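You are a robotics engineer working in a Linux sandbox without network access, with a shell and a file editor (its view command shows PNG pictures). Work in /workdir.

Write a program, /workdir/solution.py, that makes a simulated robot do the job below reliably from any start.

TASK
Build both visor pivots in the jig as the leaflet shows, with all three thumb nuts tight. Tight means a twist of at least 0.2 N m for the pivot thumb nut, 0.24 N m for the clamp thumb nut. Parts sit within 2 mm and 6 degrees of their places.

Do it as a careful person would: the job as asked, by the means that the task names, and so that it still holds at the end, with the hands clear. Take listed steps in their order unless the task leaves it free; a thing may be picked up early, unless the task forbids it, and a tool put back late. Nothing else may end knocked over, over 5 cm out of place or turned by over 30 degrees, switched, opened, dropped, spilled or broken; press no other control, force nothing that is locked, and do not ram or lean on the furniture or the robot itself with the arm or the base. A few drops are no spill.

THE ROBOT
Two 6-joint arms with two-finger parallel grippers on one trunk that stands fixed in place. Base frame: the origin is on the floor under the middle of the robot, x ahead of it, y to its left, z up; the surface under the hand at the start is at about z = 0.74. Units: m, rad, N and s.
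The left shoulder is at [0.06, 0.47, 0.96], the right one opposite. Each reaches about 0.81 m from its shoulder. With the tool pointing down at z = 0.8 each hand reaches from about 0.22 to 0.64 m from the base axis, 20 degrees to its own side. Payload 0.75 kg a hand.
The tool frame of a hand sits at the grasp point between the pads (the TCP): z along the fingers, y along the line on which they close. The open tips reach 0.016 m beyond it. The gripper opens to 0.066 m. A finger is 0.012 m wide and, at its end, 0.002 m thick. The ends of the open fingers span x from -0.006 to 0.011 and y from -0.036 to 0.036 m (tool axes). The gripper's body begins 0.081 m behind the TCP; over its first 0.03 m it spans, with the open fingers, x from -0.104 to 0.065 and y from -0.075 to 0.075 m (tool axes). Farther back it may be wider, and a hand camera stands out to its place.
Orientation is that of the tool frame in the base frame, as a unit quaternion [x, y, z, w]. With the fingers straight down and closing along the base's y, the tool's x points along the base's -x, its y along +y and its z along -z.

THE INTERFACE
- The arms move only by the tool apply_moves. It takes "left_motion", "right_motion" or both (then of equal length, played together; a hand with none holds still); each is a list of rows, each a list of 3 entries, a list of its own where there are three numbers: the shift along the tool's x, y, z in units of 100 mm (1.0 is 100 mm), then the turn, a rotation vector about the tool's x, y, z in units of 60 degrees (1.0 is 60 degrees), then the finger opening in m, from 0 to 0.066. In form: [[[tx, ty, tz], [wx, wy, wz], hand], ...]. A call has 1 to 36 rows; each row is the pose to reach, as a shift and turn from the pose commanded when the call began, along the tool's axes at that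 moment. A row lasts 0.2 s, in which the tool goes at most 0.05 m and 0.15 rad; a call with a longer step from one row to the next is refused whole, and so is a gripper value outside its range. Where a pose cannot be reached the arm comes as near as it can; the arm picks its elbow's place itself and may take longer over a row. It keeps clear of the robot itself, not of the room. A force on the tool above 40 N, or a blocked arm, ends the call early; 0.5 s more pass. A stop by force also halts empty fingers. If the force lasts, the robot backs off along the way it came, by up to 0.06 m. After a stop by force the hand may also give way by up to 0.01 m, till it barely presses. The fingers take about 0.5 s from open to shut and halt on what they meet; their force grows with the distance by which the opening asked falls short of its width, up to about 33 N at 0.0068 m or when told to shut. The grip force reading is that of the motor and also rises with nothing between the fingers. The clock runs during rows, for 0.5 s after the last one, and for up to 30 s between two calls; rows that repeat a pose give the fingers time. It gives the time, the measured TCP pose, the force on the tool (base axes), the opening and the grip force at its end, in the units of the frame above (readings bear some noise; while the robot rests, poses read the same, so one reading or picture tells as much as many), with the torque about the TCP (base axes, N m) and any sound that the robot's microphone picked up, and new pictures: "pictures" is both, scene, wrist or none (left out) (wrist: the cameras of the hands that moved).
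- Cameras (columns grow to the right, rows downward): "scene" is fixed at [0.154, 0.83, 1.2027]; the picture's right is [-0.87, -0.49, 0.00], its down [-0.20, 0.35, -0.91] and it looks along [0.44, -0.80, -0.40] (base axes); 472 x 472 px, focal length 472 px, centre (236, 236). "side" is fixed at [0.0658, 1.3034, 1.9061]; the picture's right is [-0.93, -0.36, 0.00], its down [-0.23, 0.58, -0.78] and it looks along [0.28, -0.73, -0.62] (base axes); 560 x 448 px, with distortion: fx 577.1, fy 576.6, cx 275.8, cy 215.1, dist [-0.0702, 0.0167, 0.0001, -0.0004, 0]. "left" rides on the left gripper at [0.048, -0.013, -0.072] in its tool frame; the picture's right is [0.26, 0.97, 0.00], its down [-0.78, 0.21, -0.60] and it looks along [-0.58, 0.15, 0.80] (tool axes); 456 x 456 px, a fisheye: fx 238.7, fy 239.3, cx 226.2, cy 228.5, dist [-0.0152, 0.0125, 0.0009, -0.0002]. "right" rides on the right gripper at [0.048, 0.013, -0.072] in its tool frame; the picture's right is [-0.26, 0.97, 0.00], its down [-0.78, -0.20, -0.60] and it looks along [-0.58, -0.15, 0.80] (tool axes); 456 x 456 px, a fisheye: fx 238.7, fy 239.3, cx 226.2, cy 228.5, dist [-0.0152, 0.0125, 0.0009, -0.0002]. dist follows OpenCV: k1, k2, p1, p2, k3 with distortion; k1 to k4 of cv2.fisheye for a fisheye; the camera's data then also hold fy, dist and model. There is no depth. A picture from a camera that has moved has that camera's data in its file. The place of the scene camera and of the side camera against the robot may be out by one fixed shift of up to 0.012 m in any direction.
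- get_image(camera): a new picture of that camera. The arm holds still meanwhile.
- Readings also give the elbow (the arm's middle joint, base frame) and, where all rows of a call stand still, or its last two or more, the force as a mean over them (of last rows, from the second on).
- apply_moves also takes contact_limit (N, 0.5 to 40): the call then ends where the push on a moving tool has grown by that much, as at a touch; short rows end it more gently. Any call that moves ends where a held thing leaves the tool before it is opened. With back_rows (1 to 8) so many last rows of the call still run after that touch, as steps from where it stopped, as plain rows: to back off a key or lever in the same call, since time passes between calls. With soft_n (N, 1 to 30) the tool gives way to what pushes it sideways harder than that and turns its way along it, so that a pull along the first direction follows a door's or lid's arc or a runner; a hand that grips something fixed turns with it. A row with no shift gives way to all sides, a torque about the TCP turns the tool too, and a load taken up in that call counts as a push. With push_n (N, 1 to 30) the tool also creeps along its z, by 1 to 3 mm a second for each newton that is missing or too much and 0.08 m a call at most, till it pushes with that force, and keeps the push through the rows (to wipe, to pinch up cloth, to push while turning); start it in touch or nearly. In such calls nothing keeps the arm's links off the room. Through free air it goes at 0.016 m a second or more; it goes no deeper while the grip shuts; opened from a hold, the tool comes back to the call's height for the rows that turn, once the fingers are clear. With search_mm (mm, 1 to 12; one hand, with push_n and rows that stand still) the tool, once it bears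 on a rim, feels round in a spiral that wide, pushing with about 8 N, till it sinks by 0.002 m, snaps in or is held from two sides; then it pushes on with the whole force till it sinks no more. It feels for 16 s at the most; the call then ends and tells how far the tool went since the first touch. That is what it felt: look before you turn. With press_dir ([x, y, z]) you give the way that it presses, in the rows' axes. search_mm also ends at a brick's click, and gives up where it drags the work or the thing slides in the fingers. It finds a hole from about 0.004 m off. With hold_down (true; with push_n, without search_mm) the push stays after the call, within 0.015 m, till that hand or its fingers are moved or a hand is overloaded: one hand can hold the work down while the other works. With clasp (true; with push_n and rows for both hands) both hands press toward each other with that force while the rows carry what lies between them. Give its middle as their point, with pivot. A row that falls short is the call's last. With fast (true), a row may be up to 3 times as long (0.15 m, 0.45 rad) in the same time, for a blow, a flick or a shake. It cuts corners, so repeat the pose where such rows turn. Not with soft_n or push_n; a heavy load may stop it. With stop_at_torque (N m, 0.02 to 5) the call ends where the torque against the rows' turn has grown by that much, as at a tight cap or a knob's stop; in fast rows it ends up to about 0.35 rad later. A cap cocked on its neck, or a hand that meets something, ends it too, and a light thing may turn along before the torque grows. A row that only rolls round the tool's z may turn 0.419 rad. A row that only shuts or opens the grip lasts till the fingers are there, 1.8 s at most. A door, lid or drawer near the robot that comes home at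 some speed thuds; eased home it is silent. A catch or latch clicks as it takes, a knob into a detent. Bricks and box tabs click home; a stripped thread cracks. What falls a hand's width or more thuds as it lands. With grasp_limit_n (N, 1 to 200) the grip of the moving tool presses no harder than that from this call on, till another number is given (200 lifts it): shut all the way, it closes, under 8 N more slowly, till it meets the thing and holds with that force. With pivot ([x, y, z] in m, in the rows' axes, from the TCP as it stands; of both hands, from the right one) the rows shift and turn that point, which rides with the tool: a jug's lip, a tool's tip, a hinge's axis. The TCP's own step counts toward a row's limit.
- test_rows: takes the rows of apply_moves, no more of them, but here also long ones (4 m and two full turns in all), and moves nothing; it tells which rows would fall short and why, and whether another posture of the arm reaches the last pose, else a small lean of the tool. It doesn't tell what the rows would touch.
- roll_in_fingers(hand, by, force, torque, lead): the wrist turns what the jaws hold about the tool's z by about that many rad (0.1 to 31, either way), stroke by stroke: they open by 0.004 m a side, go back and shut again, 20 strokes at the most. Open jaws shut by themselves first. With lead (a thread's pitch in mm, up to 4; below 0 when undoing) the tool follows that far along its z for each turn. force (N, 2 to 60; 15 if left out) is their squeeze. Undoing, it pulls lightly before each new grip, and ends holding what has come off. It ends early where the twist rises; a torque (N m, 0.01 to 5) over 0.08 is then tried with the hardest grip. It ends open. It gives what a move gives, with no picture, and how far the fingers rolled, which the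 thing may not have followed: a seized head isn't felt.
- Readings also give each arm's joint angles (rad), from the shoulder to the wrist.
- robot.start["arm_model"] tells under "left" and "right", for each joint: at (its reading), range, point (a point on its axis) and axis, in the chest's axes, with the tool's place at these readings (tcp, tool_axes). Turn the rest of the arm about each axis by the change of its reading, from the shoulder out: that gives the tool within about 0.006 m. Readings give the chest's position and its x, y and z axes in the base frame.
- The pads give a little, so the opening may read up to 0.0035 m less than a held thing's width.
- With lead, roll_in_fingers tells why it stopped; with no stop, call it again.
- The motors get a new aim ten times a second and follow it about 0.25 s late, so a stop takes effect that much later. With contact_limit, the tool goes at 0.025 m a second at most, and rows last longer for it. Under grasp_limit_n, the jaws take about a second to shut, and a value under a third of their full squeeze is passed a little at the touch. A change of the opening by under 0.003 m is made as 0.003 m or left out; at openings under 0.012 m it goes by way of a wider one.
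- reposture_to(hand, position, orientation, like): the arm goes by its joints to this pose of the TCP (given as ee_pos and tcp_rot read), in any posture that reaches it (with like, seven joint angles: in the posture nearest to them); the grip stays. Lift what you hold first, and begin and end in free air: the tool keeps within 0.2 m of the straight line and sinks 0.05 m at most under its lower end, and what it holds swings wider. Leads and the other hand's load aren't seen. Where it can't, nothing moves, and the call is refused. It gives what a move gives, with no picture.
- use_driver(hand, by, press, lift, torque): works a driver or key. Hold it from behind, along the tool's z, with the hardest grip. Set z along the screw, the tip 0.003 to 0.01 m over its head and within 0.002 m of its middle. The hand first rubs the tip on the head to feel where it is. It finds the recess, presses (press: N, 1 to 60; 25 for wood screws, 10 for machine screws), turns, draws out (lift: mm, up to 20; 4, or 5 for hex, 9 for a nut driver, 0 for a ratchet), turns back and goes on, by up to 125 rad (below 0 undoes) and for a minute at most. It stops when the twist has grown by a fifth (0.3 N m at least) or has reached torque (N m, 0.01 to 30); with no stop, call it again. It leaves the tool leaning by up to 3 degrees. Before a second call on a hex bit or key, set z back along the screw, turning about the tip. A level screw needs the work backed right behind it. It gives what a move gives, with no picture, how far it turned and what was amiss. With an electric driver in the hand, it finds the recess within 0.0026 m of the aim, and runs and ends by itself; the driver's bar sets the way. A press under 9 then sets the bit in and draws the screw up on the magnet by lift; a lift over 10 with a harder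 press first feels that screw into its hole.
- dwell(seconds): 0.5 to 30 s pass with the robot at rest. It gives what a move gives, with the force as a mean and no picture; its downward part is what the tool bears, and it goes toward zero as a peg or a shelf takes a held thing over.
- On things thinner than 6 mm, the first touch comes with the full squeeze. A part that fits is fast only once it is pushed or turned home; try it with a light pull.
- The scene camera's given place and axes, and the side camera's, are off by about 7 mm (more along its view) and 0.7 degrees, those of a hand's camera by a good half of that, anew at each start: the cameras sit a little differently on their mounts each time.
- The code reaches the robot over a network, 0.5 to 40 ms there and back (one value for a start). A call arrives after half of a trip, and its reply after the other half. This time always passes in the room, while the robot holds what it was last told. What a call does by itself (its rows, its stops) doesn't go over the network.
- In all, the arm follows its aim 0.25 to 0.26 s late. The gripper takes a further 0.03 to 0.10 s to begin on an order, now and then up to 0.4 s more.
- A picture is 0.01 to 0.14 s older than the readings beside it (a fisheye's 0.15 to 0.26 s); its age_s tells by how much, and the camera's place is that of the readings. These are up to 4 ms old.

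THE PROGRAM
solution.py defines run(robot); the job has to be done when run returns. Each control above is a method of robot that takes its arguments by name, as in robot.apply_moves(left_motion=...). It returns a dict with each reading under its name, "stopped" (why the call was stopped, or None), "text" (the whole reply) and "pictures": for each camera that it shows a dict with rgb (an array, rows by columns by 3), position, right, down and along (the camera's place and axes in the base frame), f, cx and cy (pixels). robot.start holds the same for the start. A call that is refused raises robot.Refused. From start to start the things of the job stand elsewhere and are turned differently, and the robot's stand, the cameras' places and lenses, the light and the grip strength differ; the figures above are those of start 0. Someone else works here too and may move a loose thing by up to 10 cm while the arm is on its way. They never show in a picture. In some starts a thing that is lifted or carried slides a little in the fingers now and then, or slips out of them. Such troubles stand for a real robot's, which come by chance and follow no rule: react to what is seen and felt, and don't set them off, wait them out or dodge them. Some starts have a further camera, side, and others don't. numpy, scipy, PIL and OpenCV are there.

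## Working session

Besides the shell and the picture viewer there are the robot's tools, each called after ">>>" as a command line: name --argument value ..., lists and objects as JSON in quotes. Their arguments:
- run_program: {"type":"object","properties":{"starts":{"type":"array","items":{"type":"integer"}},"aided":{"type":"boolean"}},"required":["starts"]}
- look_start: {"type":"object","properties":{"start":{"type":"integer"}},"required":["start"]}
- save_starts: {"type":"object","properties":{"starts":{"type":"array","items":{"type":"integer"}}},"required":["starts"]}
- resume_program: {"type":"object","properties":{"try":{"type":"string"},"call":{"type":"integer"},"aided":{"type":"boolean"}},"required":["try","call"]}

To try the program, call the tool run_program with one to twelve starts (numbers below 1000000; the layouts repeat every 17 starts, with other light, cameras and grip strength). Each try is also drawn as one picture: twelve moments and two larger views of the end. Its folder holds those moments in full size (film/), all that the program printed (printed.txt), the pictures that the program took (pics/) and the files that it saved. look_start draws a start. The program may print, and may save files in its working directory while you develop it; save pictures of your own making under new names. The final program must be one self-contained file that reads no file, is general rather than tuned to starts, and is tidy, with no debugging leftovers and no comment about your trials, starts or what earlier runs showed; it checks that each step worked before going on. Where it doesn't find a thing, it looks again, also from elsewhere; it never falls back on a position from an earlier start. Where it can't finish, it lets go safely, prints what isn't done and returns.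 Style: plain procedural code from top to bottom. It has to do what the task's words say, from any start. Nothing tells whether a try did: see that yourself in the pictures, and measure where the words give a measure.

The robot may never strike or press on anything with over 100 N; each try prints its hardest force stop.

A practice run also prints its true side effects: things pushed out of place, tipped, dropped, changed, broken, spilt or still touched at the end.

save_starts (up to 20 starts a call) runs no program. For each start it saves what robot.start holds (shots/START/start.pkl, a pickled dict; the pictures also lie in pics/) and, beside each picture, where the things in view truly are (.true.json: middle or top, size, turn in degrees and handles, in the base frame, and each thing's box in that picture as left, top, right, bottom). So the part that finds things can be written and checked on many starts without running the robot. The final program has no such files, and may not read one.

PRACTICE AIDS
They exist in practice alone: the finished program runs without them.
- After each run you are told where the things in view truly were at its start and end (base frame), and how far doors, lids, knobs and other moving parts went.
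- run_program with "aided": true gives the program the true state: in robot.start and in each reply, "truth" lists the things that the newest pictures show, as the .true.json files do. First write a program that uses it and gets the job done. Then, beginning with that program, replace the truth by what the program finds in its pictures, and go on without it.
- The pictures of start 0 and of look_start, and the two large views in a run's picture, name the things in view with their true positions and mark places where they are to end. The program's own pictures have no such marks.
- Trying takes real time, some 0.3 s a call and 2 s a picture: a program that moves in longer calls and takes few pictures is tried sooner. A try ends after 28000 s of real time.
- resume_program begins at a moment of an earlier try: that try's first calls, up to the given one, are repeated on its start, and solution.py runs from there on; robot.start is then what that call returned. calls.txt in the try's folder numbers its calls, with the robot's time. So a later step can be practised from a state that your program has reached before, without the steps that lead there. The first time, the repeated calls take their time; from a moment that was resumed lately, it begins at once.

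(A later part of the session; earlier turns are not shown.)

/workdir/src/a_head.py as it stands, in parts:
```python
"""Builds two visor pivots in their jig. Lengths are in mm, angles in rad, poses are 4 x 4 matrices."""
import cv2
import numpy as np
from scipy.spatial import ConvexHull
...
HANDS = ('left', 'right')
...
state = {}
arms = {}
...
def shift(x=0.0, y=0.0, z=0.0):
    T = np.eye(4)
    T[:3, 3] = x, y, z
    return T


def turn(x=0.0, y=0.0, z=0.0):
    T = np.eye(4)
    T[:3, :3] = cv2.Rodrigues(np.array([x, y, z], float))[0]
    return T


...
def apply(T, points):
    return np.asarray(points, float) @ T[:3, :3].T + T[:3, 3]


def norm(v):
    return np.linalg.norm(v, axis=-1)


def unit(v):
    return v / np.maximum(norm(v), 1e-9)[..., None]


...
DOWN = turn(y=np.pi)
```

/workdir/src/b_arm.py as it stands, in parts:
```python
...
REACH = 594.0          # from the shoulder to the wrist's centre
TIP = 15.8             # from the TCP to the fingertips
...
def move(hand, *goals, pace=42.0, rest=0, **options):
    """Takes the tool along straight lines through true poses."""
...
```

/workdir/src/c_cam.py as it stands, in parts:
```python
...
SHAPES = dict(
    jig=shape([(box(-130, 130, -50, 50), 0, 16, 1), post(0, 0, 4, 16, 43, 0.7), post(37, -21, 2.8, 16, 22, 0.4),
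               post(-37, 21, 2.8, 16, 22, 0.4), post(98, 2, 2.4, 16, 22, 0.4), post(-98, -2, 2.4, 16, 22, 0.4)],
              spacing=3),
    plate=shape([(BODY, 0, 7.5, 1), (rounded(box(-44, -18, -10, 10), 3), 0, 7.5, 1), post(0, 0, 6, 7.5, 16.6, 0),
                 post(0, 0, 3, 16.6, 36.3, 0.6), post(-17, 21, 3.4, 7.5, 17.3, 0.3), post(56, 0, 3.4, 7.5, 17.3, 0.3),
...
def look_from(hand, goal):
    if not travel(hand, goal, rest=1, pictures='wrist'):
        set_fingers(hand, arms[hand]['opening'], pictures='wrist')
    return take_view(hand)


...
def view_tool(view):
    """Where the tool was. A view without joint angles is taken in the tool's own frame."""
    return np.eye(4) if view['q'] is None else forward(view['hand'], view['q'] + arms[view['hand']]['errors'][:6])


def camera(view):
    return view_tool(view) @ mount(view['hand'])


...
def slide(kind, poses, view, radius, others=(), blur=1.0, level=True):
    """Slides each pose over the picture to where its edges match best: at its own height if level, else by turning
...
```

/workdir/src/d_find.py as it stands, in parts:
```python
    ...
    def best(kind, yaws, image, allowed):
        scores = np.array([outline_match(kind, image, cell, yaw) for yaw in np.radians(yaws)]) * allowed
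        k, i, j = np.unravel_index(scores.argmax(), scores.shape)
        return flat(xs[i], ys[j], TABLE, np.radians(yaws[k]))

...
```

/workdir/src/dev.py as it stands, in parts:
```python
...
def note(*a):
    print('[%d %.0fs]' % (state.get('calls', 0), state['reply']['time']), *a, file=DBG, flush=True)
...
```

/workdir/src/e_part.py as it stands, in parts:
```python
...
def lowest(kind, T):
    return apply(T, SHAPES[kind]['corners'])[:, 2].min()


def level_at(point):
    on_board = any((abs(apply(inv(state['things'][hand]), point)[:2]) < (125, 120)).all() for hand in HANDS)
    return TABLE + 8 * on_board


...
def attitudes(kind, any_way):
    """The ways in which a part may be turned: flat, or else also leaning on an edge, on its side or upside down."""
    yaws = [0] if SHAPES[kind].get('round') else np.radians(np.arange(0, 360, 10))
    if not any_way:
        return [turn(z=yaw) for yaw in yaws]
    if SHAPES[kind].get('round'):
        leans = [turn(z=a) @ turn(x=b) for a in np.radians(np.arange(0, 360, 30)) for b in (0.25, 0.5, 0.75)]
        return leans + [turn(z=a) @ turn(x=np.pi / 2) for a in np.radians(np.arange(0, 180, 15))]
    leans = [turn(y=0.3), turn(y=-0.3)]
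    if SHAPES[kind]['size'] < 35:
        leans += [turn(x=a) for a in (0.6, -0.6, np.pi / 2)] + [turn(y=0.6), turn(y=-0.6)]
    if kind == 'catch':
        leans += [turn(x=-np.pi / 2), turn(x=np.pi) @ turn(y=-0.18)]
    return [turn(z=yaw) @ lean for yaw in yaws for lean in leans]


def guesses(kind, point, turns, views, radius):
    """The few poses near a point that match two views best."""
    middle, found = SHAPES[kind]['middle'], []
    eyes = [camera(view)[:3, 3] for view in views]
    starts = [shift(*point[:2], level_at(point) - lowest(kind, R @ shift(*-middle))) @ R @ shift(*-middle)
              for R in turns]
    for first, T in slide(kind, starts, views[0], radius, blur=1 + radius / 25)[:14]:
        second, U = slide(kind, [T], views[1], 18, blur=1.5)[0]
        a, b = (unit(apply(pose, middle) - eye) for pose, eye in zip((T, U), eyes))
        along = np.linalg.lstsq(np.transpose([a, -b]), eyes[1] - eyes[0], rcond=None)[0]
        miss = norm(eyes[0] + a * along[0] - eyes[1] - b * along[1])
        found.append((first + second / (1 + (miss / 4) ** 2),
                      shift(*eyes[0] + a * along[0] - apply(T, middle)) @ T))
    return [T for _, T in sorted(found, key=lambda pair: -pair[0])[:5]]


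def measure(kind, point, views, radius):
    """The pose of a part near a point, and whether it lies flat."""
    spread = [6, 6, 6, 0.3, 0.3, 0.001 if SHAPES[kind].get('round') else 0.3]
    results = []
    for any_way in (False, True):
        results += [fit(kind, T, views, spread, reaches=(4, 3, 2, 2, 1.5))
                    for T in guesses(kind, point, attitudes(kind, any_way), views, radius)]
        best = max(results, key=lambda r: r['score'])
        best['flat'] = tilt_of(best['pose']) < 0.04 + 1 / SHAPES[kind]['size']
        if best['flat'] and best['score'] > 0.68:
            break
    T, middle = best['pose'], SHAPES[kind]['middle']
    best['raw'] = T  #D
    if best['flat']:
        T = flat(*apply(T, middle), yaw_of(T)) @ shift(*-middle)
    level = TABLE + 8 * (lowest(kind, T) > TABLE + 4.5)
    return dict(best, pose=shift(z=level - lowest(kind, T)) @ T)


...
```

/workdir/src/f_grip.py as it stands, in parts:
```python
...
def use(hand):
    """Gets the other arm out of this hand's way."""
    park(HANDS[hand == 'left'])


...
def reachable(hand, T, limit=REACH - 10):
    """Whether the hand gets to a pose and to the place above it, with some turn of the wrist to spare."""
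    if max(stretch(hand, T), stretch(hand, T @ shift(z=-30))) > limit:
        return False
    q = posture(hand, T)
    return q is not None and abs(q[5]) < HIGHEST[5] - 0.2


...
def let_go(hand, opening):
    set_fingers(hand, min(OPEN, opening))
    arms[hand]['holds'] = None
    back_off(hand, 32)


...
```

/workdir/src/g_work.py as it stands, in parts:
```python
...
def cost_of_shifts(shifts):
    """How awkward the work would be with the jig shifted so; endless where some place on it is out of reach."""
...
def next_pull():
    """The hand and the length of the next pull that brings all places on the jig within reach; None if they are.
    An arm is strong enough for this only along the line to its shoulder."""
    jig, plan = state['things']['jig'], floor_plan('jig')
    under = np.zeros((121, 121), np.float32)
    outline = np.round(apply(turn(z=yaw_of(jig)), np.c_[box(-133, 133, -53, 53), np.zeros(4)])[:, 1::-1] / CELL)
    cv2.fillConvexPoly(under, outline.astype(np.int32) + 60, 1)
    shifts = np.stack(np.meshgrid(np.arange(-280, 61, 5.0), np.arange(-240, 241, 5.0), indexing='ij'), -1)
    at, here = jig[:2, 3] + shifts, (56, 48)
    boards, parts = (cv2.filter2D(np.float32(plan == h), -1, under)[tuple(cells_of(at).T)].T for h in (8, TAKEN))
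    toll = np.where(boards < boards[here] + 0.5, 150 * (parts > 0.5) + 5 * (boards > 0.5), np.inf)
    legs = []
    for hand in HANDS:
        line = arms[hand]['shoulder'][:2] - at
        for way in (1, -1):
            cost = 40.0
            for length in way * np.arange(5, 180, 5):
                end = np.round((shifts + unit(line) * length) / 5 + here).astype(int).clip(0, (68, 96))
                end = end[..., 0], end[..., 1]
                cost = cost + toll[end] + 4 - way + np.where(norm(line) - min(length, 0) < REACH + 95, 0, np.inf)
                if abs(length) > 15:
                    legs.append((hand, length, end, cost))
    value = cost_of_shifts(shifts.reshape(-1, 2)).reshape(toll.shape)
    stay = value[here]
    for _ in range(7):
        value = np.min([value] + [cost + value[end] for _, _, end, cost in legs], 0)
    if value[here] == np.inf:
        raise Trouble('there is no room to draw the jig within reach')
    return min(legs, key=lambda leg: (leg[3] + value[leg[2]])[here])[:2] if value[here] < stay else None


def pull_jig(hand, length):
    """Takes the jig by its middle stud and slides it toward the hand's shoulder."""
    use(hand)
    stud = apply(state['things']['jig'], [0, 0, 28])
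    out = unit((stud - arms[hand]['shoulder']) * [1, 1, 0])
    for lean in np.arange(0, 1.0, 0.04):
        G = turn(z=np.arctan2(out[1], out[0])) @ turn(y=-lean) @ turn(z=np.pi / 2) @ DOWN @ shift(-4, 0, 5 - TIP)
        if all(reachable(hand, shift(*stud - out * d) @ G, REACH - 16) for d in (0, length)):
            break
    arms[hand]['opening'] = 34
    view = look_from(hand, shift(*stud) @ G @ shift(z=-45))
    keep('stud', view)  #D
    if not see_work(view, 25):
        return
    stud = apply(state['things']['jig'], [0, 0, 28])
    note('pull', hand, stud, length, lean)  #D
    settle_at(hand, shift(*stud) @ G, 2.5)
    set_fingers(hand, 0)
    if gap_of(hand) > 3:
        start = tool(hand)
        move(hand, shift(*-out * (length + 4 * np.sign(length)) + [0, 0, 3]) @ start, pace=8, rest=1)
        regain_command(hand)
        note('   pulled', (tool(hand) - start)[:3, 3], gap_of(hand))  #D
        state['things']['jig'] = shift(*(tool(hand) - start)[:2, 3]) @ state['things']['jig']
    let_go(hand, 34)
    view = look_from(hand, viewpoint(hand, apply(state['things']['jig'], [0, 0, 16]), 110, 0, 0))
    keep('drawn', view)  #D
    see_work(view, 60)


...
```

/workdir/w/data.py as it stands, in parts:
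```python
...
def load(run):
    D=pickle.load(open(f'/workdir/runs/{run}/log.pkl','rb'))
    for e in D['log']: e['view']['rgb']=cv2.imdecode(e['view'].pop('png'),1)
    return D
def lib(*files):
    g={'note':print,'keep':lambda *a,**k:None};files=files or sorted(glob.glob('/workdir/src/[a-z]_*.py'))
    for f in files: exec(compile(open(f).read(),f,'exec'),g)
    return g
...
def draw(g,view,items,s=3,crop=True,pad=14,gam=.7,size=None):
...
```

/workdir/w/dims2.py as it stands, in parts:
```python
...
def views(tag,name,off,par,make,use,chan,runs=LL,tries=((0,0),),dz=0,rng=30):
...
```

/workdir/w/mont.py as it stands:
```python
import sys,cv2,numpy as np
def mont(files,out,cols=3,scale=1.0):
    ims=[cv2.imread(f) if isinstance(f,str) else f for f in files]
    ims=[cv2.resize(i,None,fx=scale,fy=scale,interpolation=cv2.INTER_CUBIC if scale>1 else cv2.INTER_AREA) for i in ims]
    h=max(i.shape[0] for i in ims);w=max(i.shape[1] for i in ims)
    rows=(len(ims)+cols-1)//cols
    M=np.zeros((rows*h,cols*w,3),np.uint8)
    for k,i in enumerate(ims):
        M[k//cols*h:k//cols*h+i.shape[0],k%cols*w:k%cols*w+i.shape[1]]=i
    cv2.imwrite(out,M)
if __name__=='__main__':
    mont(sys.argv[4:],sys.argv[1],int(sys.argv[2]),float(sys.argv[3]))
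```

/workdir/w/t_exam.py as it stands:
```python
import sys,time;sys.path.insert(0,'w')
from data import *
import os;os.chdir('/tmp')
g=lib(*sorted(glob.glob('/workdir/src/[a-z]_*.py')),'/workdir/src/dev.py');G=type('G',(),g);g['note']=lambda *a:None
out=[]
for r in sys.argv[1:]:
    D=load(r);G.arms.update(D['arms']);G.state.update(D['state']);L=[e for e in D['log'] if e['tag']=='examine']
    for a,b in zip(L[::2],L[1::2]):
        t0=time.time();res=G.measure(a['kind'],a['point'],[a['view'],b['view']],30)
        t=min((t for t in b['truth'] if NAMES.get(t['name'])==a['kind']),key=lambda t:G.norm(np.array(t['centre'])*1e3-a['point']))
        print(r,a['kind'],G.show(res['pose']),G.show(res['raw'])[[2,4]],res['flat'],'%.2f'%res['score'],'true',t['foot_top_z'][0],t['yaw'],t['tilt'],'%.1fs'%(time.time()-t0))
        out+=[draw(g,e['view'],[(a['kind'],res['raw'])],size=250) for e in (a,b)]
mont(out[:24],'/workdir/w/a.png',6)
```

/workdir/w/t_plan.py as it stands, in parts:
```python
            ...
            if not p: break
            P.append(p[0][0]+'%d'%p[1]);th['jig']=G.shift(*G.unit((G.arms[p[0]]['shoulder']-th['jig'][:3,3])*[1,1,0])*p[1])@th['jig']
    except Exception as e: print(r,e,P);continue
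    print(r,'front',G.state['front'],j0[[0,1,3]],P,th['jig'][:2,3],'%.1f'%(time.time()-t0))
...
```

```bash
cd /workdir && python - <<'E'
p='src/g_work.py';s=open(p).read()
a=s.index("    legs = []\n");b=s.index("    value = cost_of_shifts(shifts.reshape")
s=s[:a]+'''    legs = []
    for hand, way, slant in product(HANDS, (1, -1), (0, 0.24, -0.24)):
        line = arms[hand]['shoulder'][:2] - at
        along, cost = way * unit(line) @ turn(z=slant)[:2, :2], 60.0
        for length in np.arange(5, 185, 5):
            end = tuple(np.round((shifts + along * length) / 5 + here).astype(int).clip(0, (68, 96)).transpose(2, 0, 1))
            far = np.maximum(norm(line), norm(line - along * length))
            cost = cost + toll[end] + 3 - way + 4 * abs(slant) + np.where(far < REACH + 105, far > REACH + 40, np.inf)
            if length > 15 and length % 10 == 0:
                legs.append((hand, np.r_[along[here] * length, 0], end, cost))
'''+s[b:]
s=s.replace("The hand and the length of the next pull","The hand and the shift of the next pull").replace("only along the line to its shoulder","only near the line to its shoulder")
a=s.index("def pull_jig(");b=s.index("    view = look_from(hand, shift(*stud) @ G @ shift(z=-45))")
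s=s[:a]+'''def pull_jig(hand, d):
    """Takes the jig by its middle stud, with one pad behind it, and slides it by d."""
    use(hand)
    stud = apply(state['things']['jig'], [0, 0, 32])
    out = unit((stud - arms[hand]['shoulder']) * [1, 1, 0])
    line = d * np.sign(d @ out)
    for lean in np.arange(0, 1.0, 0.04):
        G = turn(z=np.arctan2(line[1], line[0])) @ turn(y=-lean) @ turn(z=np.pi / 2) @ DOWN @ shift(-4, 0, 5 - TIP)
        if all(reachable(hand, shift(*stud + d * k) @ G, REACH - 12) for k in (0, 1)):
            break
    arms[hand]['opening'] = 28
'''+s[b:]
s=s.replace('''    stud = apply(state['things']['jig'], [0, 0, 28])
    note('pull', hand, stud, length, lean)''','''    stud = apply(state['things']['jig'], [0, 0, 30 + 5 * lean])
    note('pull', hand, stud, d, lean)''')
s=s.replace("        move(hand, shift(*-out * (length + 4 * np.sign(length)) + [0, 0, 3]) @ start, pace=8, rest=1)\n","        give = 4 * unit(d) + 25 * (unit(d) - out * (unit(d) @ out)) + [0, 0, 3]\n        move(hand, shift(*give) @ start, shift(*d + give) @ start, pace=8, rest=1)\n").replace("let_go(hand, 34)","let_go(hand, 28)")
open(p,'w').write(s)
p='src/a_head.py';s=open(p).read()
s=s.replace("import cv2\n","from itertools import product\n\nimport cv2\n");open(p,'w').write(s)
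p='w/t_plan.py';s=open(p).read()
a=s.index("P.append(p[0][0]");b=s.index("    except Exception as e: print(r,e,P)")
s=s[:a]+"P.append(p[0][0]+'%d,%d'%tuple(p[1][:2]));th['jig']=G.shift(*p[1])@th['jig']\n"+s[b:];open(p,'w').write(s)

p='src/e_part.py';s=open(p).read()
a=s.index("def guesses(");b=s.index("def measure(")
s=s[:a]+'''def guesses(kind, point, turns, views, radius):
    """The few poses near a point that match two views best."""
    middle, found = SHAPES[kind]['middle'], []
    eyes = [camera(view)[:3, 3] for view in views]
    starts = [shift(*point[:2], level_at(point) - lowest(kind, R @ shift(*-middle))) @ R @ shift(*-middle)
              for R in turns]
    for first, T in slide(kind, starts, views[0], radius, blur=1 + radius / 25)[:10]:
        for size in (1, 0.5) if SHAPES[kind]['size'] > 25 else ():
            nudges = np.r_[np.zeros((1, 3)), np.eye(3), -np.eye(3)] * [0.16, 0.12, 0.06] * size
            first, T = slide(kind, [T @ shift(*middle) @ turn(*d) @ shift(*-middle) for d in nudges], views[0], 4,
                             blur=1 + size)[0]
        second, U = slide(kind, [T], views[1], 18, blur=1.5)[0]
        a, b = (unit(apply(pose, middle) - eye) for pose, eye in zip((T, U), eyes))
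        along = np.linalg.lstsq(np.transpose([a, -b]), eyes[1] - eyes[0], rcond=None)[0]
        miss = norm(eyes[0] + a * along[0] - eyes[1] - b * along[1])
        found.append((first + second / (1 + (miss / 4) ** 2),
                      shift(*eyes[0] + a * along[0] - apply(T, middle)) @ T))
    return [T for _, T in sorted(found, key=lambda pair: -pair[0])[:5]]


'''+s[b:]
s=s.replace('''    if SHAPES[kind]['size'] < 35:
        leans += [turn(x=a) for a in (0.6, -0.6, np.pi / 2)] + [turn(y=0.6), turn(y=-0.6)]
''','''    if SHAPES[kind]['size'] < 35:
        leans += [turn(x=a) for a in (0.6, -0.6, np.pi / 2)] + [turn(y=0.6), turn(y=-0.6)]
    else:
        leans += [turn(x=0.35), turn(x=-0.35)]
''')
open(p,'w').write(s)
E
export OMP_NUM_THREADS=1 OPENBLAS_NUM_THREADS=1; python w/t_plan.py | grep -v pla:; python w/t_exam.py 010_start1 010_start22 | cut -c1-150; python build.py dev
```

```text
007_start0 front 282.5 [509.5  -6.9 156.1] ['l-54,58', 'r-84,-111'] [370.1 -60.3] 0.7
007_start1 front 235.0 [474.9 -46.3 134.6] ['r-27,-28', 'l-52,45'] [394. -29.] 0.7
008_start19 front 232.5 [484.  205.3  23.8] [] [484.  205.3] 0.2
008_start20 front 235.0 [548.7  -5.4   0.6] ['l-35,34', 'l-107,104'] [405.4 134. ] 0.8
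008_start21 front 292.5 [517.6  36.9 167.2] ['l-79,75', 'l-43,24'] [394.2 137.2] 0.7
008_start22 front 235.0 [535.  -34.   95.6] ['r-70,-38', 'l-53,44'] [410.9 -28. ] 0.8
008_start24 front 237.5 [459.1 113.  149.5] ['l-61,32'] [397.4 145.9] 0.5
008_start25 front 292.5 [513.5  -0.1  90. ] ['r-50,-32', 'l-63,48'] [399.4  16.6] 0.8
008_start26 front 242.5 [457.4 125.4  55.1] [] [457.4 125.4] 0.3
008_start27 front 242.5 [421.6  70.  175.6] ['l-40,44'] [381.3 114.5] 0.5
008_start29 front 245.0 [ 424.3 -135.9  174.3] ['r-14,-13'] [ 409.6 -149.4] 0.5
008_start30 front 282.5 [422.   93.1 158.1] ['r14,13', 'l-32,50'] [404.5 157.6] 0.6
008_start31 front 245.0 [477.4 122.7 119.4] ['l-61,51'] [415.9 173.9] 0.5
008_start32 front 235.0 [487.4  27.3   4.4] ['l-90,93'] [397.1 120.9] 0.4
010_start1 plate [367.8 202.  748.   89.8   0. ] [747.    0.4] True 0.77 true 0.748 89.0 0 0.8s
010_start1 plate [277.1 -95.  740.   90.3   0. ] [737.8   0.6] True 0.76 true 0.74 90.0 0 0.8s
010_start1 plate [ 333.8 -126.6  740.   135.2    0. ] [737.8   0.7] True 0.82 true 0.74 135.0 0 0.8s
010_start1 plate [ 337.6 -134.2  740.   134.8    0. ] [737.9   0.7] True 0.81 true 0.74 134.0 0 0.8s
010_start22 plate [ 334.5  203.1  748.  -143.9    0. ] [747.7   0.4] True 0.81 true 0.748 -144.0 0 0.8s
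010_start22 plate [359.8 212.2 748.  -89.3   0. ] [747.4   0. ] True 0.80 true 0.748 -89.0 0 0.8s
010_start22 plate [ 367.5 -300.1  748.   -87.7    0. ] [745.9   0.3] True 0.83 true 0.748 -88.0 0 0.9s
010_start22 plate [ 484.1 -193.1  750.7  173.3   22.9] [745.8  22.9] False 0.78 true 0.739 173.0 23 2.4s
1437 lines
```

>>> run_program --starts '[1,22]' --aided true

```text
start 1: the program ran to its end; ended at 697 s after 198 calls; force stops 2, the hardest at 40 N; side effects: vp plate0 is still touched; picture: runs/013_start1/film.png
truly, at the start (base frame, m): pivot jig middle [0.476, -0.048, 0.761], turned 134.0 degrees; back plate middle [0.371, 0.209, 0.766], turned 89.0 degrees; ratchet wheel middle [0.295, 0.154, 0.744], turned 95.0 degrees; pawl middle [0.455, 0.374, 0.752], turned -73.0 degrees; buffer middle [0.293, 0.338, 0.744], turned 39.0 degrees; release catch middle [0.496, 0.191, 0.756], turned 96.0 degrees; pivot cover middle [0.586, 0.359, 0.75], turned -83.0 degrees; back plate middle [0.354, -0.375, 0.766], turned 42.0 degrees; ratchet wheel middle [0.325, -0.274, 0.752], turned -3.0 degrees; pawl middle [0.441, -0.355, 0.752], turned -95.0 degrees; buffer middle [0.552, -0.422, 0.752], turned -33.0 degrees; release catch middle [0.304, -0.215, 0.748], turned -103.0 degrees; pivot cover middle [0.515, -0.304, 0.752], turned -93.0 degrees; pivot thumb nut middle [0.583, 0.125, 0.745], turned 44.0 degrees; pivot thumb nut middle [0.374, -0.289, 0.753], turned -162.0 degrees; clamp thumb nut middle [0.471, -0.426, 0.756], turned 46.0 degrees
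truly, at the end (base frame, m): pivot jig middle [0.41, -0.041, 0.761], turned 125.0 degrees; back plate middle [0.329, 0.441, 0.877], turned -90.0 degrees; ratchet wheel middle [0.295, 0.154, 0.744], turned 95.0 degrees; pawl middle [0.345, 0.415, 0.874], turned -92.0 degrees; buffer middle [0.329, 0.409, 0.877], turned 14.0 degrees; release catch middle [0.496, 0.191, 0.756], turned 96.0 degrees; pivot cover middle [0.586, 0.359, 0.75], turned -83.0 degrees; back plate middle [0.347, -0.381, 0.766], turned 24.0 degrees; ratchet wheel middle [0.325, -0.274, 0.752], turned -3.0 degrees; pawl middle [0.473, -0.103, 0.763], turned -59.0 degrees; buffer middle [0.452, -0.098, 0.765], turned 125.0 degrees; release catch middle [0.304, -0.215, 0.748], turned -103.0 degrees; pivot cover middle [0.516, -0.304, 0.752], turned -93.0 degrees; pivot thumb nut middle [0.583, 0.125, 0.745], turned 44.0 degrees; pivot thumb nut middle [0.374, -0.289, 0.753], turned -162.0 degrees; clamp thumb nut middle [0.41, -0.041, 0.78], turned 175.0 degrees

start 22: the program ran to its end; ended at 135 s after 52 calls; force stops 0; side effects: none; picture: runs/013_start22/film.png
truly, at the start (base frame, m): pivot jig middle [0.531, -0.032, 0.761], turned -84.0 degrees; back plate middle [0.325, 0.203, 0.766], turned -144.0 degrees; ratchet wheel middle [0.494, 0.369, 0.752], turned 128.0 degrees; pawl middle [0.42, 0.235, 0.752], turned 109.0 degrees; buffer middle [0.322, 0.328, 0.752], turned 171.0 degrees; release catch middle [0.498, 0.286, 0.756], turned 74.0 degrees; pivot cover middle [0.549, 0.169, 0.752], turned -139.0 degrees; back plate middle [0.365, -0.305, 0.766], turned -88.0 degrees; ratchet wheel middle [0.445, -0.28, 0.752], turned -90.0 degrees; pawl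 middle [0.561, -0.391, 0.752], turned -54.0 degrees; buffer middle [0.3, -0.391, 0.744], turned -99.0 degrees; release catch middle [0.389, -0.484, 0.753], turned -19.0 degrees; pivot cover middle [0.52, -0.305, 0.752], turned -92.0 degrees; pivot thumb nut middle [0.353, 0.388, 0.745], turned -111.0 degrees; pivot thumb nut middle [0.382, -0.394, 0.753], turned 99.0 degrees; clamp thumb nut middle [0.304, -0.295, 0.753], turned 9.0 degrees
truly, at the end (base frame, m): pivot jig middle [0.463, -0.07, 0.761], turned -101.0 degrees; back plate middle [0.325, 0.203, 0.766], turned -144.0 degrees; ratchet wheel middle [0.494, 0.369, 0.752], turned 128.0 degrees; pawl middle [0.42, 0.235, 0.752], turned 109.0 degrees; buffer middle [0.322, 0.328, 0.752], turned 171.0 degrees; release catch middle [0.498, 0.286, 0.756], turned 74.0 degrees; pivot cover middle [0.549, 0.169, 0.752], turned -139.0 degrees; back plate middle [0.365, -0.305, 0.766], turned -88.0 degrees; ratchet wheel middle [0.445, -0.28, 0.752], turned -90.0 degrees; pawl middle [0.561, -0.391, 0.752], turned -54.0 degrees; buffer middle [0.3, -0.391, 0.744], turned -99.0 degrees; release catch middle [0.389, -0.484, 0.753], turned -19.0 degrees; pivot cover middle [0.52, -0.305, 0.752], turned -92.0 degrees; pivot thumb nut middle [0.353, 0.388, 0.745], turned -111.0 degrees; pivot thumb nut middle [0.382, -0.394, 0.753], turned 99.0 degrees; clamp thumb nut middle [0.304, -0.295, 0.753], turned 9.0 degrees
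Traceback (most recent call last):
ValueError: zero-size array to reduction operation minimum which has no identity
```

```bash
cd /workdir; tail -n +6 runs/013_start1/dbg.txt | cut -c1-200 | grep -v "again\|arrive" | head -120
```

```text
[35 92s] ===== calibrated
[38 107s]    work [ 2.  -0.1  0.6 -0.6 -0.2 -0.1] 0.81 0.57
[38 107s] pull right [473.9 -44.7 771. ] [-28.  -28.6   0. ] 0.08
[42 112s]    pulled [-24.4 -29.3   0.2] 8.1
[46 117s]    work [  -0.8   -0.1   -2.9    1.8    0.5 -143.7] 0.76 0.59
[48 125s]    work [-0.2 -0.   1.7  0.  -1.9  0.3] 0.85 0.74
[48 125s] pull left [450.3 -74.6 771.6] [-37.9  32.6   0. ] 0.44
[51 130s]   > apply_moves ['stopped in row 6 (left hand): the force on the tool passed its limit at 40 N (the readings are from after the stop); the commanded pose is now the measured one']
[52 130s]    pulled [-8.2  9.   0.7] 12.8
[56 136s]    work [ 3.5  1.   0.6 -3.   4.4  1. ] 0.69 1.0
[57 138s]    work [-0.9 -0.3  0.2  2.  -3.  -0. ] 0.83 0.74
[57 138s] pull left [440.  -64.  772.1] [-30.3  26.2   0. ] 0.36
[61 144s]   > apply_moves ['stopped in row 8 (left hand): the force on the tool passed its limit at 40 N (the readings are from after the stop); the commanded pose is now the measured one']
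[62 145s]    pulled [-22.2  22.5   1.5] 11.6
[66 150s]    work [ 2.2  3.6 -1.2 -0.9  4.1 -2.6] 0.72 1.0
[66 150s] ===== ('plate', 0)
[68 156s] examine plate [367.9 201.7 748.   89.8   0. ] [747.4   0.2] True 0.77
[69 160s] take left plate [ 0.2 -1.1 -0.1  0.3  0.3 -0.2] 0.73
[71 163s]    in hand plate [ 0.3  0.2  0.2 -0.7 -3.7 -0.2] 0.83 0.9 gap 52.2
[74 168s]    in hand plate [ 0.1 -0.  -0.  -0.4  7.   0.4] 0.85 0.91 gap 52.2
[74 168s]    work [ 0.7 -3.3  1.7 -0.8  0.1  2.3] 0.85 0.85
[74 168s]    error [ 0.   3.5 15.3  0.3  2.9 -8. ]
[75 169s]    in hand plate [ 0.   0.   0.  -0.5  0.5 -0.5] 0.85 0.91 gap 52.2
[75 169s]    work [-0.7 -0.1  0.1 -0.4  0.1  3.7] 0.72 0.83
[75 169s]    error [ 1.4 -1.6  8.8  0.6 -0.6 -1.7]
[76 170s]    error [-1.5 -1.4  8.8  0.8  5.3 -1.8]
[77 187s]   > apply_moves ['the left tool went since the first touch: [-0.0013, -0.002, -0.0004]']
[77 187s]    pushed [-4.1  0.6  8.3  0.  25.   0.4]
[77 187s]    in hand plate [  0.1  -0.    0.1  -5.  -29.2  -2.5] 0.84 0.9 gap 52.2
[77 187s]    work [ 0.8  0.  -0.1  0.2  3.1 -4.8] 0.85 0.81
[77 187s]    error [-4.9  0.8  8.7 -5.2 -7.3  2.8]
[81 192s]    work [  1.9  -0.2  -1.8   0.8 -10.3   1.7] 0.51 0.98
[81 192s] TRUE plate 0 [-7.2  2.2  2.   0.   0.   0. ] 8
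[81 192s] ===== ('plate', 1)
[84 200s] examine plate [ 350.3 -380.5  748.    42.5    0. ] [746.3   1. ] True 0.79
[85 204s] take right plate [ 0.5 -0.1 -0.   0.3  0.1  2.9] 0.51
[88 207s]    in hand plate [  0.4  -0.5   0.5  -0.5 -11.5  -3.4] 0.83 0.92 gap 52.2
[91 211s]   > apply_moves ['stopped in row 4 (right hand): the held thing left the tool; the commanded pose is now the measured one']
[92 212s]    in hand plate [ 1.4  0.2  0.  -0.3  0.9  0.3] 0.2 0.54 gap 0.0
[92 212s]    work [-40.5  40.3   1.3   1.    3.1  20. ] 0.19 0.07
[92 212s]    error [ 160.6 -227.6   97.6    2.2  -18.7 1471. ]
[96 224s]    in hand plate [ 2.4  1.8  0.  -0.8  0.9 -7.7] 0.15 0.52 gap 0.0
[96 224s]    work [-0.8  2.9  1.7  3.9  0.2  4.8] 0.58 0.24
[96 224s]    error [  3.7   3.5  10.5   5.    3.1 -12.1]
[97 225s]    error [-1.3 -2.6  2.1 -8.5 -0.1  1.8]
[98 243s]   > apply_moves ['the right tool went since the first touch: [-0.0018, 0.0006, 0.0]']
[98 243s]    pushed [-2.6 -2.9  0.1  2.2 -9.5  2.4]
[98 243s]    in hand plate [  4.7   2.2  -0.3  -0.  -50.6  -2.3] 0.15 0.48 gap 0.0
[98 243s]    work [-6.  -0.2 -0.4 -2.7  0.   5.6] 0.48 0.25
[98 243s]    error [ -4.   -1.1   0.3  -0.7 -60.1  -5.5]
[102 248s]    work [ 2.2  0.1 -2.5 -0.9  1.6 -9.4] 0.33 0.57
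[102 248s] TRUE plate 1 [-100.8   -2.2    2.    -0.    -0.  -180. ] 8
[102 248s] ===== ('clamp', 0)
[104 254s] examine clamp [ 472.3 -424.7  748.    -0.     0. ] [745.2   4.2] True 0.77
[105 257s] take right clamp [-0.9 -0.6 -0.   0.  -0.  -0. ] 0.65
[108 260s]    in hand clamp [ 0.8 -0.3 -0.   0.1 15.9  0. ] 0.64 0.69 gap 29.9
[111 266s]    in hand clamp [-0.1 -0.2 -0.  -0.4 10.8  0. ] 0.66 0.69 gap 29.9
[111 266s]    work [ 3.4 -2.2 -1.3 -2.6  0.3 -9.5] 0.43 0.81
[111 266s]    error [   -4.1     3.3    33.6    11.8    14.3 -1557.5]
[112 268s]    in hand clamp [-0.  -0.  -0.  -0.9  3.4  0. ] 0.65 0.7 gap 29.9
[112 268s]    work [-3.5  0.9  0.7  0.1  4.5  9. ] 0.33 0.76
[112 268s]    error [   -1.6     1.4    20.1     3.     10.7 -1572.2]
[113 269s]    error [    0.2     0.6    19.9     0.8     4.8 -1572. ]
[114 286s]   > apply_moves ['the right tool went since the first touch: [-0.0042, -0.0024, -0.0089]']
[114 286s]    pushed [    1.5     1.6    11.    -20.2   -12.5 -1564.1]
[114 286s]    in hand clamp [ 0.5 -0.2 -0.3 -0.6  8.9 -0. ] 0.63 0.69 gap 29.9
[114 286s]    work [-0.   0.1  0.6  3.2  2.1  0.5] 0.43 0.71
[114 286s]    error [    1.3     1.1    10.1   -14.7    -9.2 -1564.7]
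[115 330s]   > roll_in_fingers ['stopped: the force on the tool changed by as much as was asked; the commanded pose is now the measured one', 'fingers rolled: 3.002', 'strokes: 3']
[115 330s]    rolled [    1.8     5.9    10.7    64.6   -20.  -2807.4]
[116 395s]   > roll_in_fingers ['stopped: the force on the tool changed by as much as was asked; the commanded pose is now the measured one', 'fingers rolled: 4.381', 'strokes: 4']
[116 395s]    rolled [   0.9    7.4    1.9  -43.9   -1.  1845.7]
[117 436s]   > roll_in_fingers ['fingers rolled: 2.304', 'strokes: 4', 'stopped: the arm has no room for the strokes']
[117 436s]    rolled [   3.5   -2.     4.7  -61.3   10.8 1845. ]
[118 495s]   > roll_in_fingers ['fingers rolled: 1.641', 'strokes: 4']
[118 495s]    rolled [   0.7    6.6   -2.3  -68.5  -25.9 2184.6]
[122 500s]    work [ 1.4  5.1  1.3 -1.4 -3.   5.6] 0.53 0.84
[122 500s] TRUE clamp 0 [ 0.   0.   8.5  0.   0.  50. ] 0
[122 500s] ===== ('pawl', 0)
[125 508s] examine pawl [454.5 364.1 748.  -72.    0. ] [745.8   1. ] True 0.8
[127 514s] take left pawl [ 1.4  1.5 -0.  -0.  -0.1 -6.1] 0.75
[132 520s]    in hand pawl [ -0.7  -0.   -0.1   0.4 -10.9  10.2] 0.78 0.59 gap 11.3
[136 528s]    in hand pawl [-0.1  0.2  0.1  0.4  9.8  5.5] 0.81 0.58 gap 11.3
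[136 528s]    work [-1.9 -2.3 -0.3  0.1  5.6 -9.3] 0.51 0.57
[136 528s]    error [-0.8  4.5 29.  -1.8 16.2 16.1]
[137 530s]    in hand pawl [0.1 0.  0.1 0.9 1.9 3.5] 0.82 0.58 gap 11.3
[137 530s]    work [ 0.2 -0.2  0.5 -1.5 -2.8  2.6] 0.51 0.55
[137 530s]    error [-0.3  0.9 12.   1.4  8.1 -0.7]
[138 531s]    error [-1.   0.5  9.4  0.7  1.5 -1.3]
[139 538s]    pushed [-0.1  0.6  1.4  7.1 -6.  -4. ]
[139 538s]    in hand pawl [  0.1   0.1   0.6   1.4 -19.5   1.4] 0.73 0.58 gap 11.3
[139 538s]    work [-0.   0.4  0.3  1.3  0.8 -2.8] 0.49 0.51
[139 538s]    error [ -0.    0.6   1.8   7.3 -26.3   0.1]
[143 542s]    work [ 1.3 -0.1  0.3 -2.3  0.3 -0.5] 0.54 1.0
[143 542s] TRUE pawl 0 [ 0.9 -1.3  3.5  0.   0.   0. ] 0
[143 542s] ===== ('pawl', 1)
[146 550s] examine pawl [ 441.1 -367.   748.   -94.     0. ] [745.1   0.9] True 0.8
[147 554s] take right pawl [ 0.1  0.3 -0.   0.1 -0.1 -9.7] 0.77
[150 558s]    in hand pawl [-0.5  0.3 -0.1  0.1 -3.4 -3.5] 0.65 0.52 gap 11.3
[153 563s]    in hand pawl [-0.8 -0.1 -0.  -0.1 -9.1  2.8] 0.72 0.51 gap 11.3
[153 563s]    work [ 0.6  0.1 -2.   2.4 -1.8  2.5] 0.45 0.32
[153 563s]    error [-0.8  1.1 24.7  0.  -8.8  1.2]
[154 564s]    in hand pawl [  0.1   0.1  -0.1  -0.4 -19.8  -5.6] 0.78 0.5 gap 11.3
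[154 564s]    work [-0.5  2.4  0.3 -1.4 -1.9  0.2] 0.48 0.32
[154 564s]    error [ -0.2  -1.5   6.8 -12.4 -21.7  -8.6]
[155 566s]    error [-0.2 -1.5  3.9 -9.1  0.7  2.4]
[156 584s]   > apply_moves ['the right tool went since the first touch: [-0.001, -0.0023, 0.0]']
[156 584s]    pushed [ 1.   2.7 -4.7 32.3  8.7  4.3]
[156 584s]    in hand pawl [-0.1 -0.  -0.3 -8.6 -7.9 -8. ] 0.76 0.53 gap 11.3
[156 584s]    work [-0.9 -1.4  0.7  1.5  5.2 -2.1] 0.42 0.31
[156 584s]    error [-0.   1.5 -6.3 25.2  6.1 -1.7]
[160 590s]    work [ 1.5  0.8  0.5 -0.7 -7.3 -9.8] 0.49 0.98
[160 590s] TRUE pawl 1 [ 0.  -1.5 -4.5  0.   0.  -4. ] 0
[160 590s] ===== ('buffer', 0)
[163 601s] examine buffer [290.1 337.6 740.   -0.    0. ] [742.4   0.4] True 0.84
[164 604s] take left buffer [-1.5  0.4 -0.   0.  -0.  -0. ] 0.87
[166 606s]    in hand buffer [ 0.5 -0.2  0.1  0.6 -4.7  0. ] 0.63 0.6 gap 11.6
[170 614s]    in hand buffer [ 0.4  0.1  0.  -0.1  7.2  0. ] 0.73 0.6 gap 11.6
[170 614s]    work [-2.2 -0.3 -1.8  1.3  5.8 -4.9] 0.37 0.59
[170 614s]    error [   4.7    1.4   16.4  -20.1   -6.5 1572.9]
```

```bash
cd /workdir && tail -n +6 runs/013_start1/dbg.txt | cut -c1-200 | grep -v "again\|arrive" | tail -n +121; echo; tail -n +6 runs/013_start22/dbg.txt | cut -c1-200 | head -16; grep "again\|arrive" runs/013_start1/dbg.txt | head -24
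cat > w/t_log.py <<'E'
"""t_log.py RUN size tags first last"""
import sys,time;sys.path.insert(0,'w')
from data import *
import os;os.chdir('/tmp')
g=lib(*sorted(glob.glob('/workdir/src/[a-z]_*.py')),'/workdir/src/dev.py');G=type('G',(),g);g['note']=lambda *a:None
D=load(sys.argv[1]);G.arms.update(D['arms']);G.state.update(D['state']);out=[];size=int(sys.argv[2])
for e in D['log']:
    if e['tag'] not in sys.argv[3].split(',') or not int(sys.argv[4])<=e['call']<=int(sys.argv[5]):continue
    v=e['view'];items=[]
    if 'held' in e: items.append((e['kind'],G.view_tool(v)@e['held']))
    if 'pose' in e: items.append((e['kind'],e['pose']))
    if 'jig' in e: items+=[(k,e['jig']@T) for k,T in e['built'][::-1]]+[('jig',e['jig'])]
    im=draw(g,v,items,size=size,pad=int(sys.argv[6]) if len(sys.argv)>6 else 45,crop=bool(items));cv2.putText(im,'%s %d'%(e['tag'],e['call']),(4,14),0,.5,(0,255,255));out.append(im)
mont(out[:24],'/workdir/w/a.png',1520//size)
E
python w/t_log.py 013_start1 380 closed,over,pushed,after 70 145
```

```text
[171 615s]    in hand buffer [ 0.2 -0.1  0.  -0.   1.3 -0. ] 0.64 0.6 gap 11.6
[171 615s]    work [ 0.5 -0.2  1.2 -1.5 -1.1 -1.3] 0.46 0.45
[171 615s]    error [   0.7    0.1    4.6   -3.6   -6.7 1572.4]
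[172 616s]    error [   0.8   -0.2    3.3   -3.5   -4.1 1572. ]
[173 634s]   > apply_moves ['the left tool went since the first touch: [-0.0005, 0.0007, 0.0]']
[173 634s]    pushed [  -0.6   -0.2    2.6   22.4   25.4 1557. ]
[173 634s]    in hand buffer [-0.5  0.3  0.1  0.6 65.5  0. ] 0.71 0.58 gap 11.6
[173 634s]    work [-0.5  0.  -0.5  1.2  0.9 -0.6] 0.4 0.5
[173 634s]    error [  -0.4   -0.6    3.4  -29.8   77.7 1557.9]
[177 639s]    work [ 1.3  0.6 -0.8 -0.6 -4.1  3.6] 0.31 0.96
[177 639s] TRUE buffer 0 [15.2 18.7 50.5  0.   0.  97. ] 86
[177 639s] ===== ('buffer', 1)
[182 655s] examine buffer [ 553.8 -420.8  748.     0.     0. ] [749.3   0.7] True 0.88
[183 660s] take right buffer [-1.   0.1  0.  -0.  -0.  -0. ] 0.85
[187 664s]    in hand buffer [ 1.3 -0.8  0.2  0.7  0.6  0. ] 0.8 0.63 gap 11.6
[190 669s]    in hand buffer [-0.1  0.2  0.  -0.5 -4.3 -0. ] 0.76 0.62 gap 11.6
[190 669s]    work [10.4  0.9  0.2  0.8 -3.6 -1.6] 0.29 0.42
[190 669s]    error [  -0.2   -2.3   19.3    1.3   -0.7 1573.9]
[191 671s]    in hand buffer [ 0.1  0.1  0.  -0.3 -3.  -0. ] 0.73 0.61 gap 11.6
[191 671s]    work [ 3.8  2.3 -1.1 -0.9 -0.  16. ] 0.3 0.39
[191 671s]    error [  -0.5   -0.6    8.6    2.6   -2.6 1573.4]
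[192 672s]    error [   0.2    1.3    7.     1.6   -6.  1570.2]
[193 690s]   > apply_moves ['the right tool went since the first touch: [0.0028, 0.002, -0.0003]']
[193 690s]    pushed [   0.5    6.1    2.6   14.2   -9.6 1552.2]
[193 690s]    in hand buffer [  0.1  -0.2   0.1  -0.1 -31.2  -0. ] 0.8 0.62 gap 11.6
[193 690s]    work [ 3.6  1.7 -0.5  0.  -1.  20.4] 0.25 0.38
[193 690s]    error [   0.6    6.2    2.7   38.3  -34.3 1551.9]
[197 694s]    work [  7.8   1.9   0.2   0.2  -0.4 -24.9] 0.28 0.68
[197 694s] TRUE buffer 1 [ -15.2   -0.3   -7.5   -0.    -0.  -180. ] 90

[32 81s] ===== calibrated
[34 95s]    work [ 0.7  0.6 -1.1  2.2 -6.9  5.3] 0.77 0.56
[34 95s] pull right [534.7 -34.4 770.5] [-70.2 -38.4   0. ] 0.32
[35 96s]    arrive [-2.   0.1 -3.4 -1.1  7.4  0.9]
[36 97s]    again  [-1.4 -0.1 -0.7 -2.7  5.4  0.1]
[39 102s]    pulled [-66.8 -38.    2.1] 11.2
[43 108s]    work [  56.3  -11.7    0.9   -2.7    6.7 -121.9] 0.13 0.76
[45 116s]    work [-12.9   6.4   1.4  -2.6   6.8  29.1] 0.1 0.63
[46 118s]    work [-12.5   7.2   1.3  -2.4   6.9 -12.4] 0.09 0.63
[47 121s]    work [-10.3  12.9   1.   -2.2   7.  -44.9] 0.11 0.58
[48 123s]    work [-11.9   7.2   1.1  -2.1   7.1  -2.2] 0.09 0.61
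[49 125s]    work [-11.1   8.4   1.1  -2.3   6.8 -12.9] 0.09 0.6
[50 127s]    work [-12.4   6.1   1.3  -2.1   6.9  39.8] 0.1 0.63
[50 127s] ===== ('plate', 0)
[52 135s] examine plate [ 334.9  202.9  748.  -144.     0. ] [747.4   0.3] True 0.83
Traceback (most recent call last):
[39 108s]    arrive [ 0.2  1.1  1.9  3.3 -1.3 -0.2]
[49 127s]    arrive [ 1.9  0.3  1.5 -3.1 -4.3  0.6]
[58 140s]    arrive [-0.1 -0.7  2.6 -0.9 -5.4  1.8]
[59 141s]    again  [ 0.1 -1.8  2.  -8.4 -7.3  2.3]
[70 162s]    arrive [ 0.1 -0.2  0.1  0.5  3.5  3.6]
[86 205s]    arrive [ 2.4  0.   1.   6.4 -7.4  3.6]
[87 206s]    again  [-0.5 -1.   0.4 -1.1  2.5 -7.2]
[106 258s]    arrive [ 2.5  0.8  1.2 -0.8 -6.  -0.3]
[107 259s]    again  [-0.8 -0.3  0.5 -0.4  0.7  1.5]
[128 516s]    arrive [ 1.5 -0.6  2.  -1.9 -9.4 -4.1]
[129 517s]    again  [ 2.9 -0.6  3.4 -1.8 -8.4 11.8]
[130 518s]    again  [ 0.6  1.2  1.4  2.3 -5.3  1.1]
[131 518s]    again  [-0.3 -1.   1.4  1.9 -4.9 -7. ]
[139 538s]   > apply_moves ['the left tool went since the first touch: [-0.0002, 0.0007, -0.0076]', 'stopped in row 6 (left hand): it sank and bears again, or is held from two sides; the commanded pose is now the measured one']
[148 556s]    arrive [ 2.5  0.8  0.6  1.7 -7.2  5.8]
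[149 556s]    again  [ 0.2 -0.5  0.6 -3.  -0.3 -0.2]
[165 605s]    arrive [-0.3  0.1 -1.1  1.5  0.9 -2.8]
[184 661s]    arrive [ 2.5 -0.3  2.2  0.3 -4.6 -2.7]
[185 662s]    again  [ 1.3 -0.6  2.1  0.3 -2.7 -2.4]
[186 663s]    again  [ 0.1  0.3  0.3  4.4 -3.7  1.6]
```

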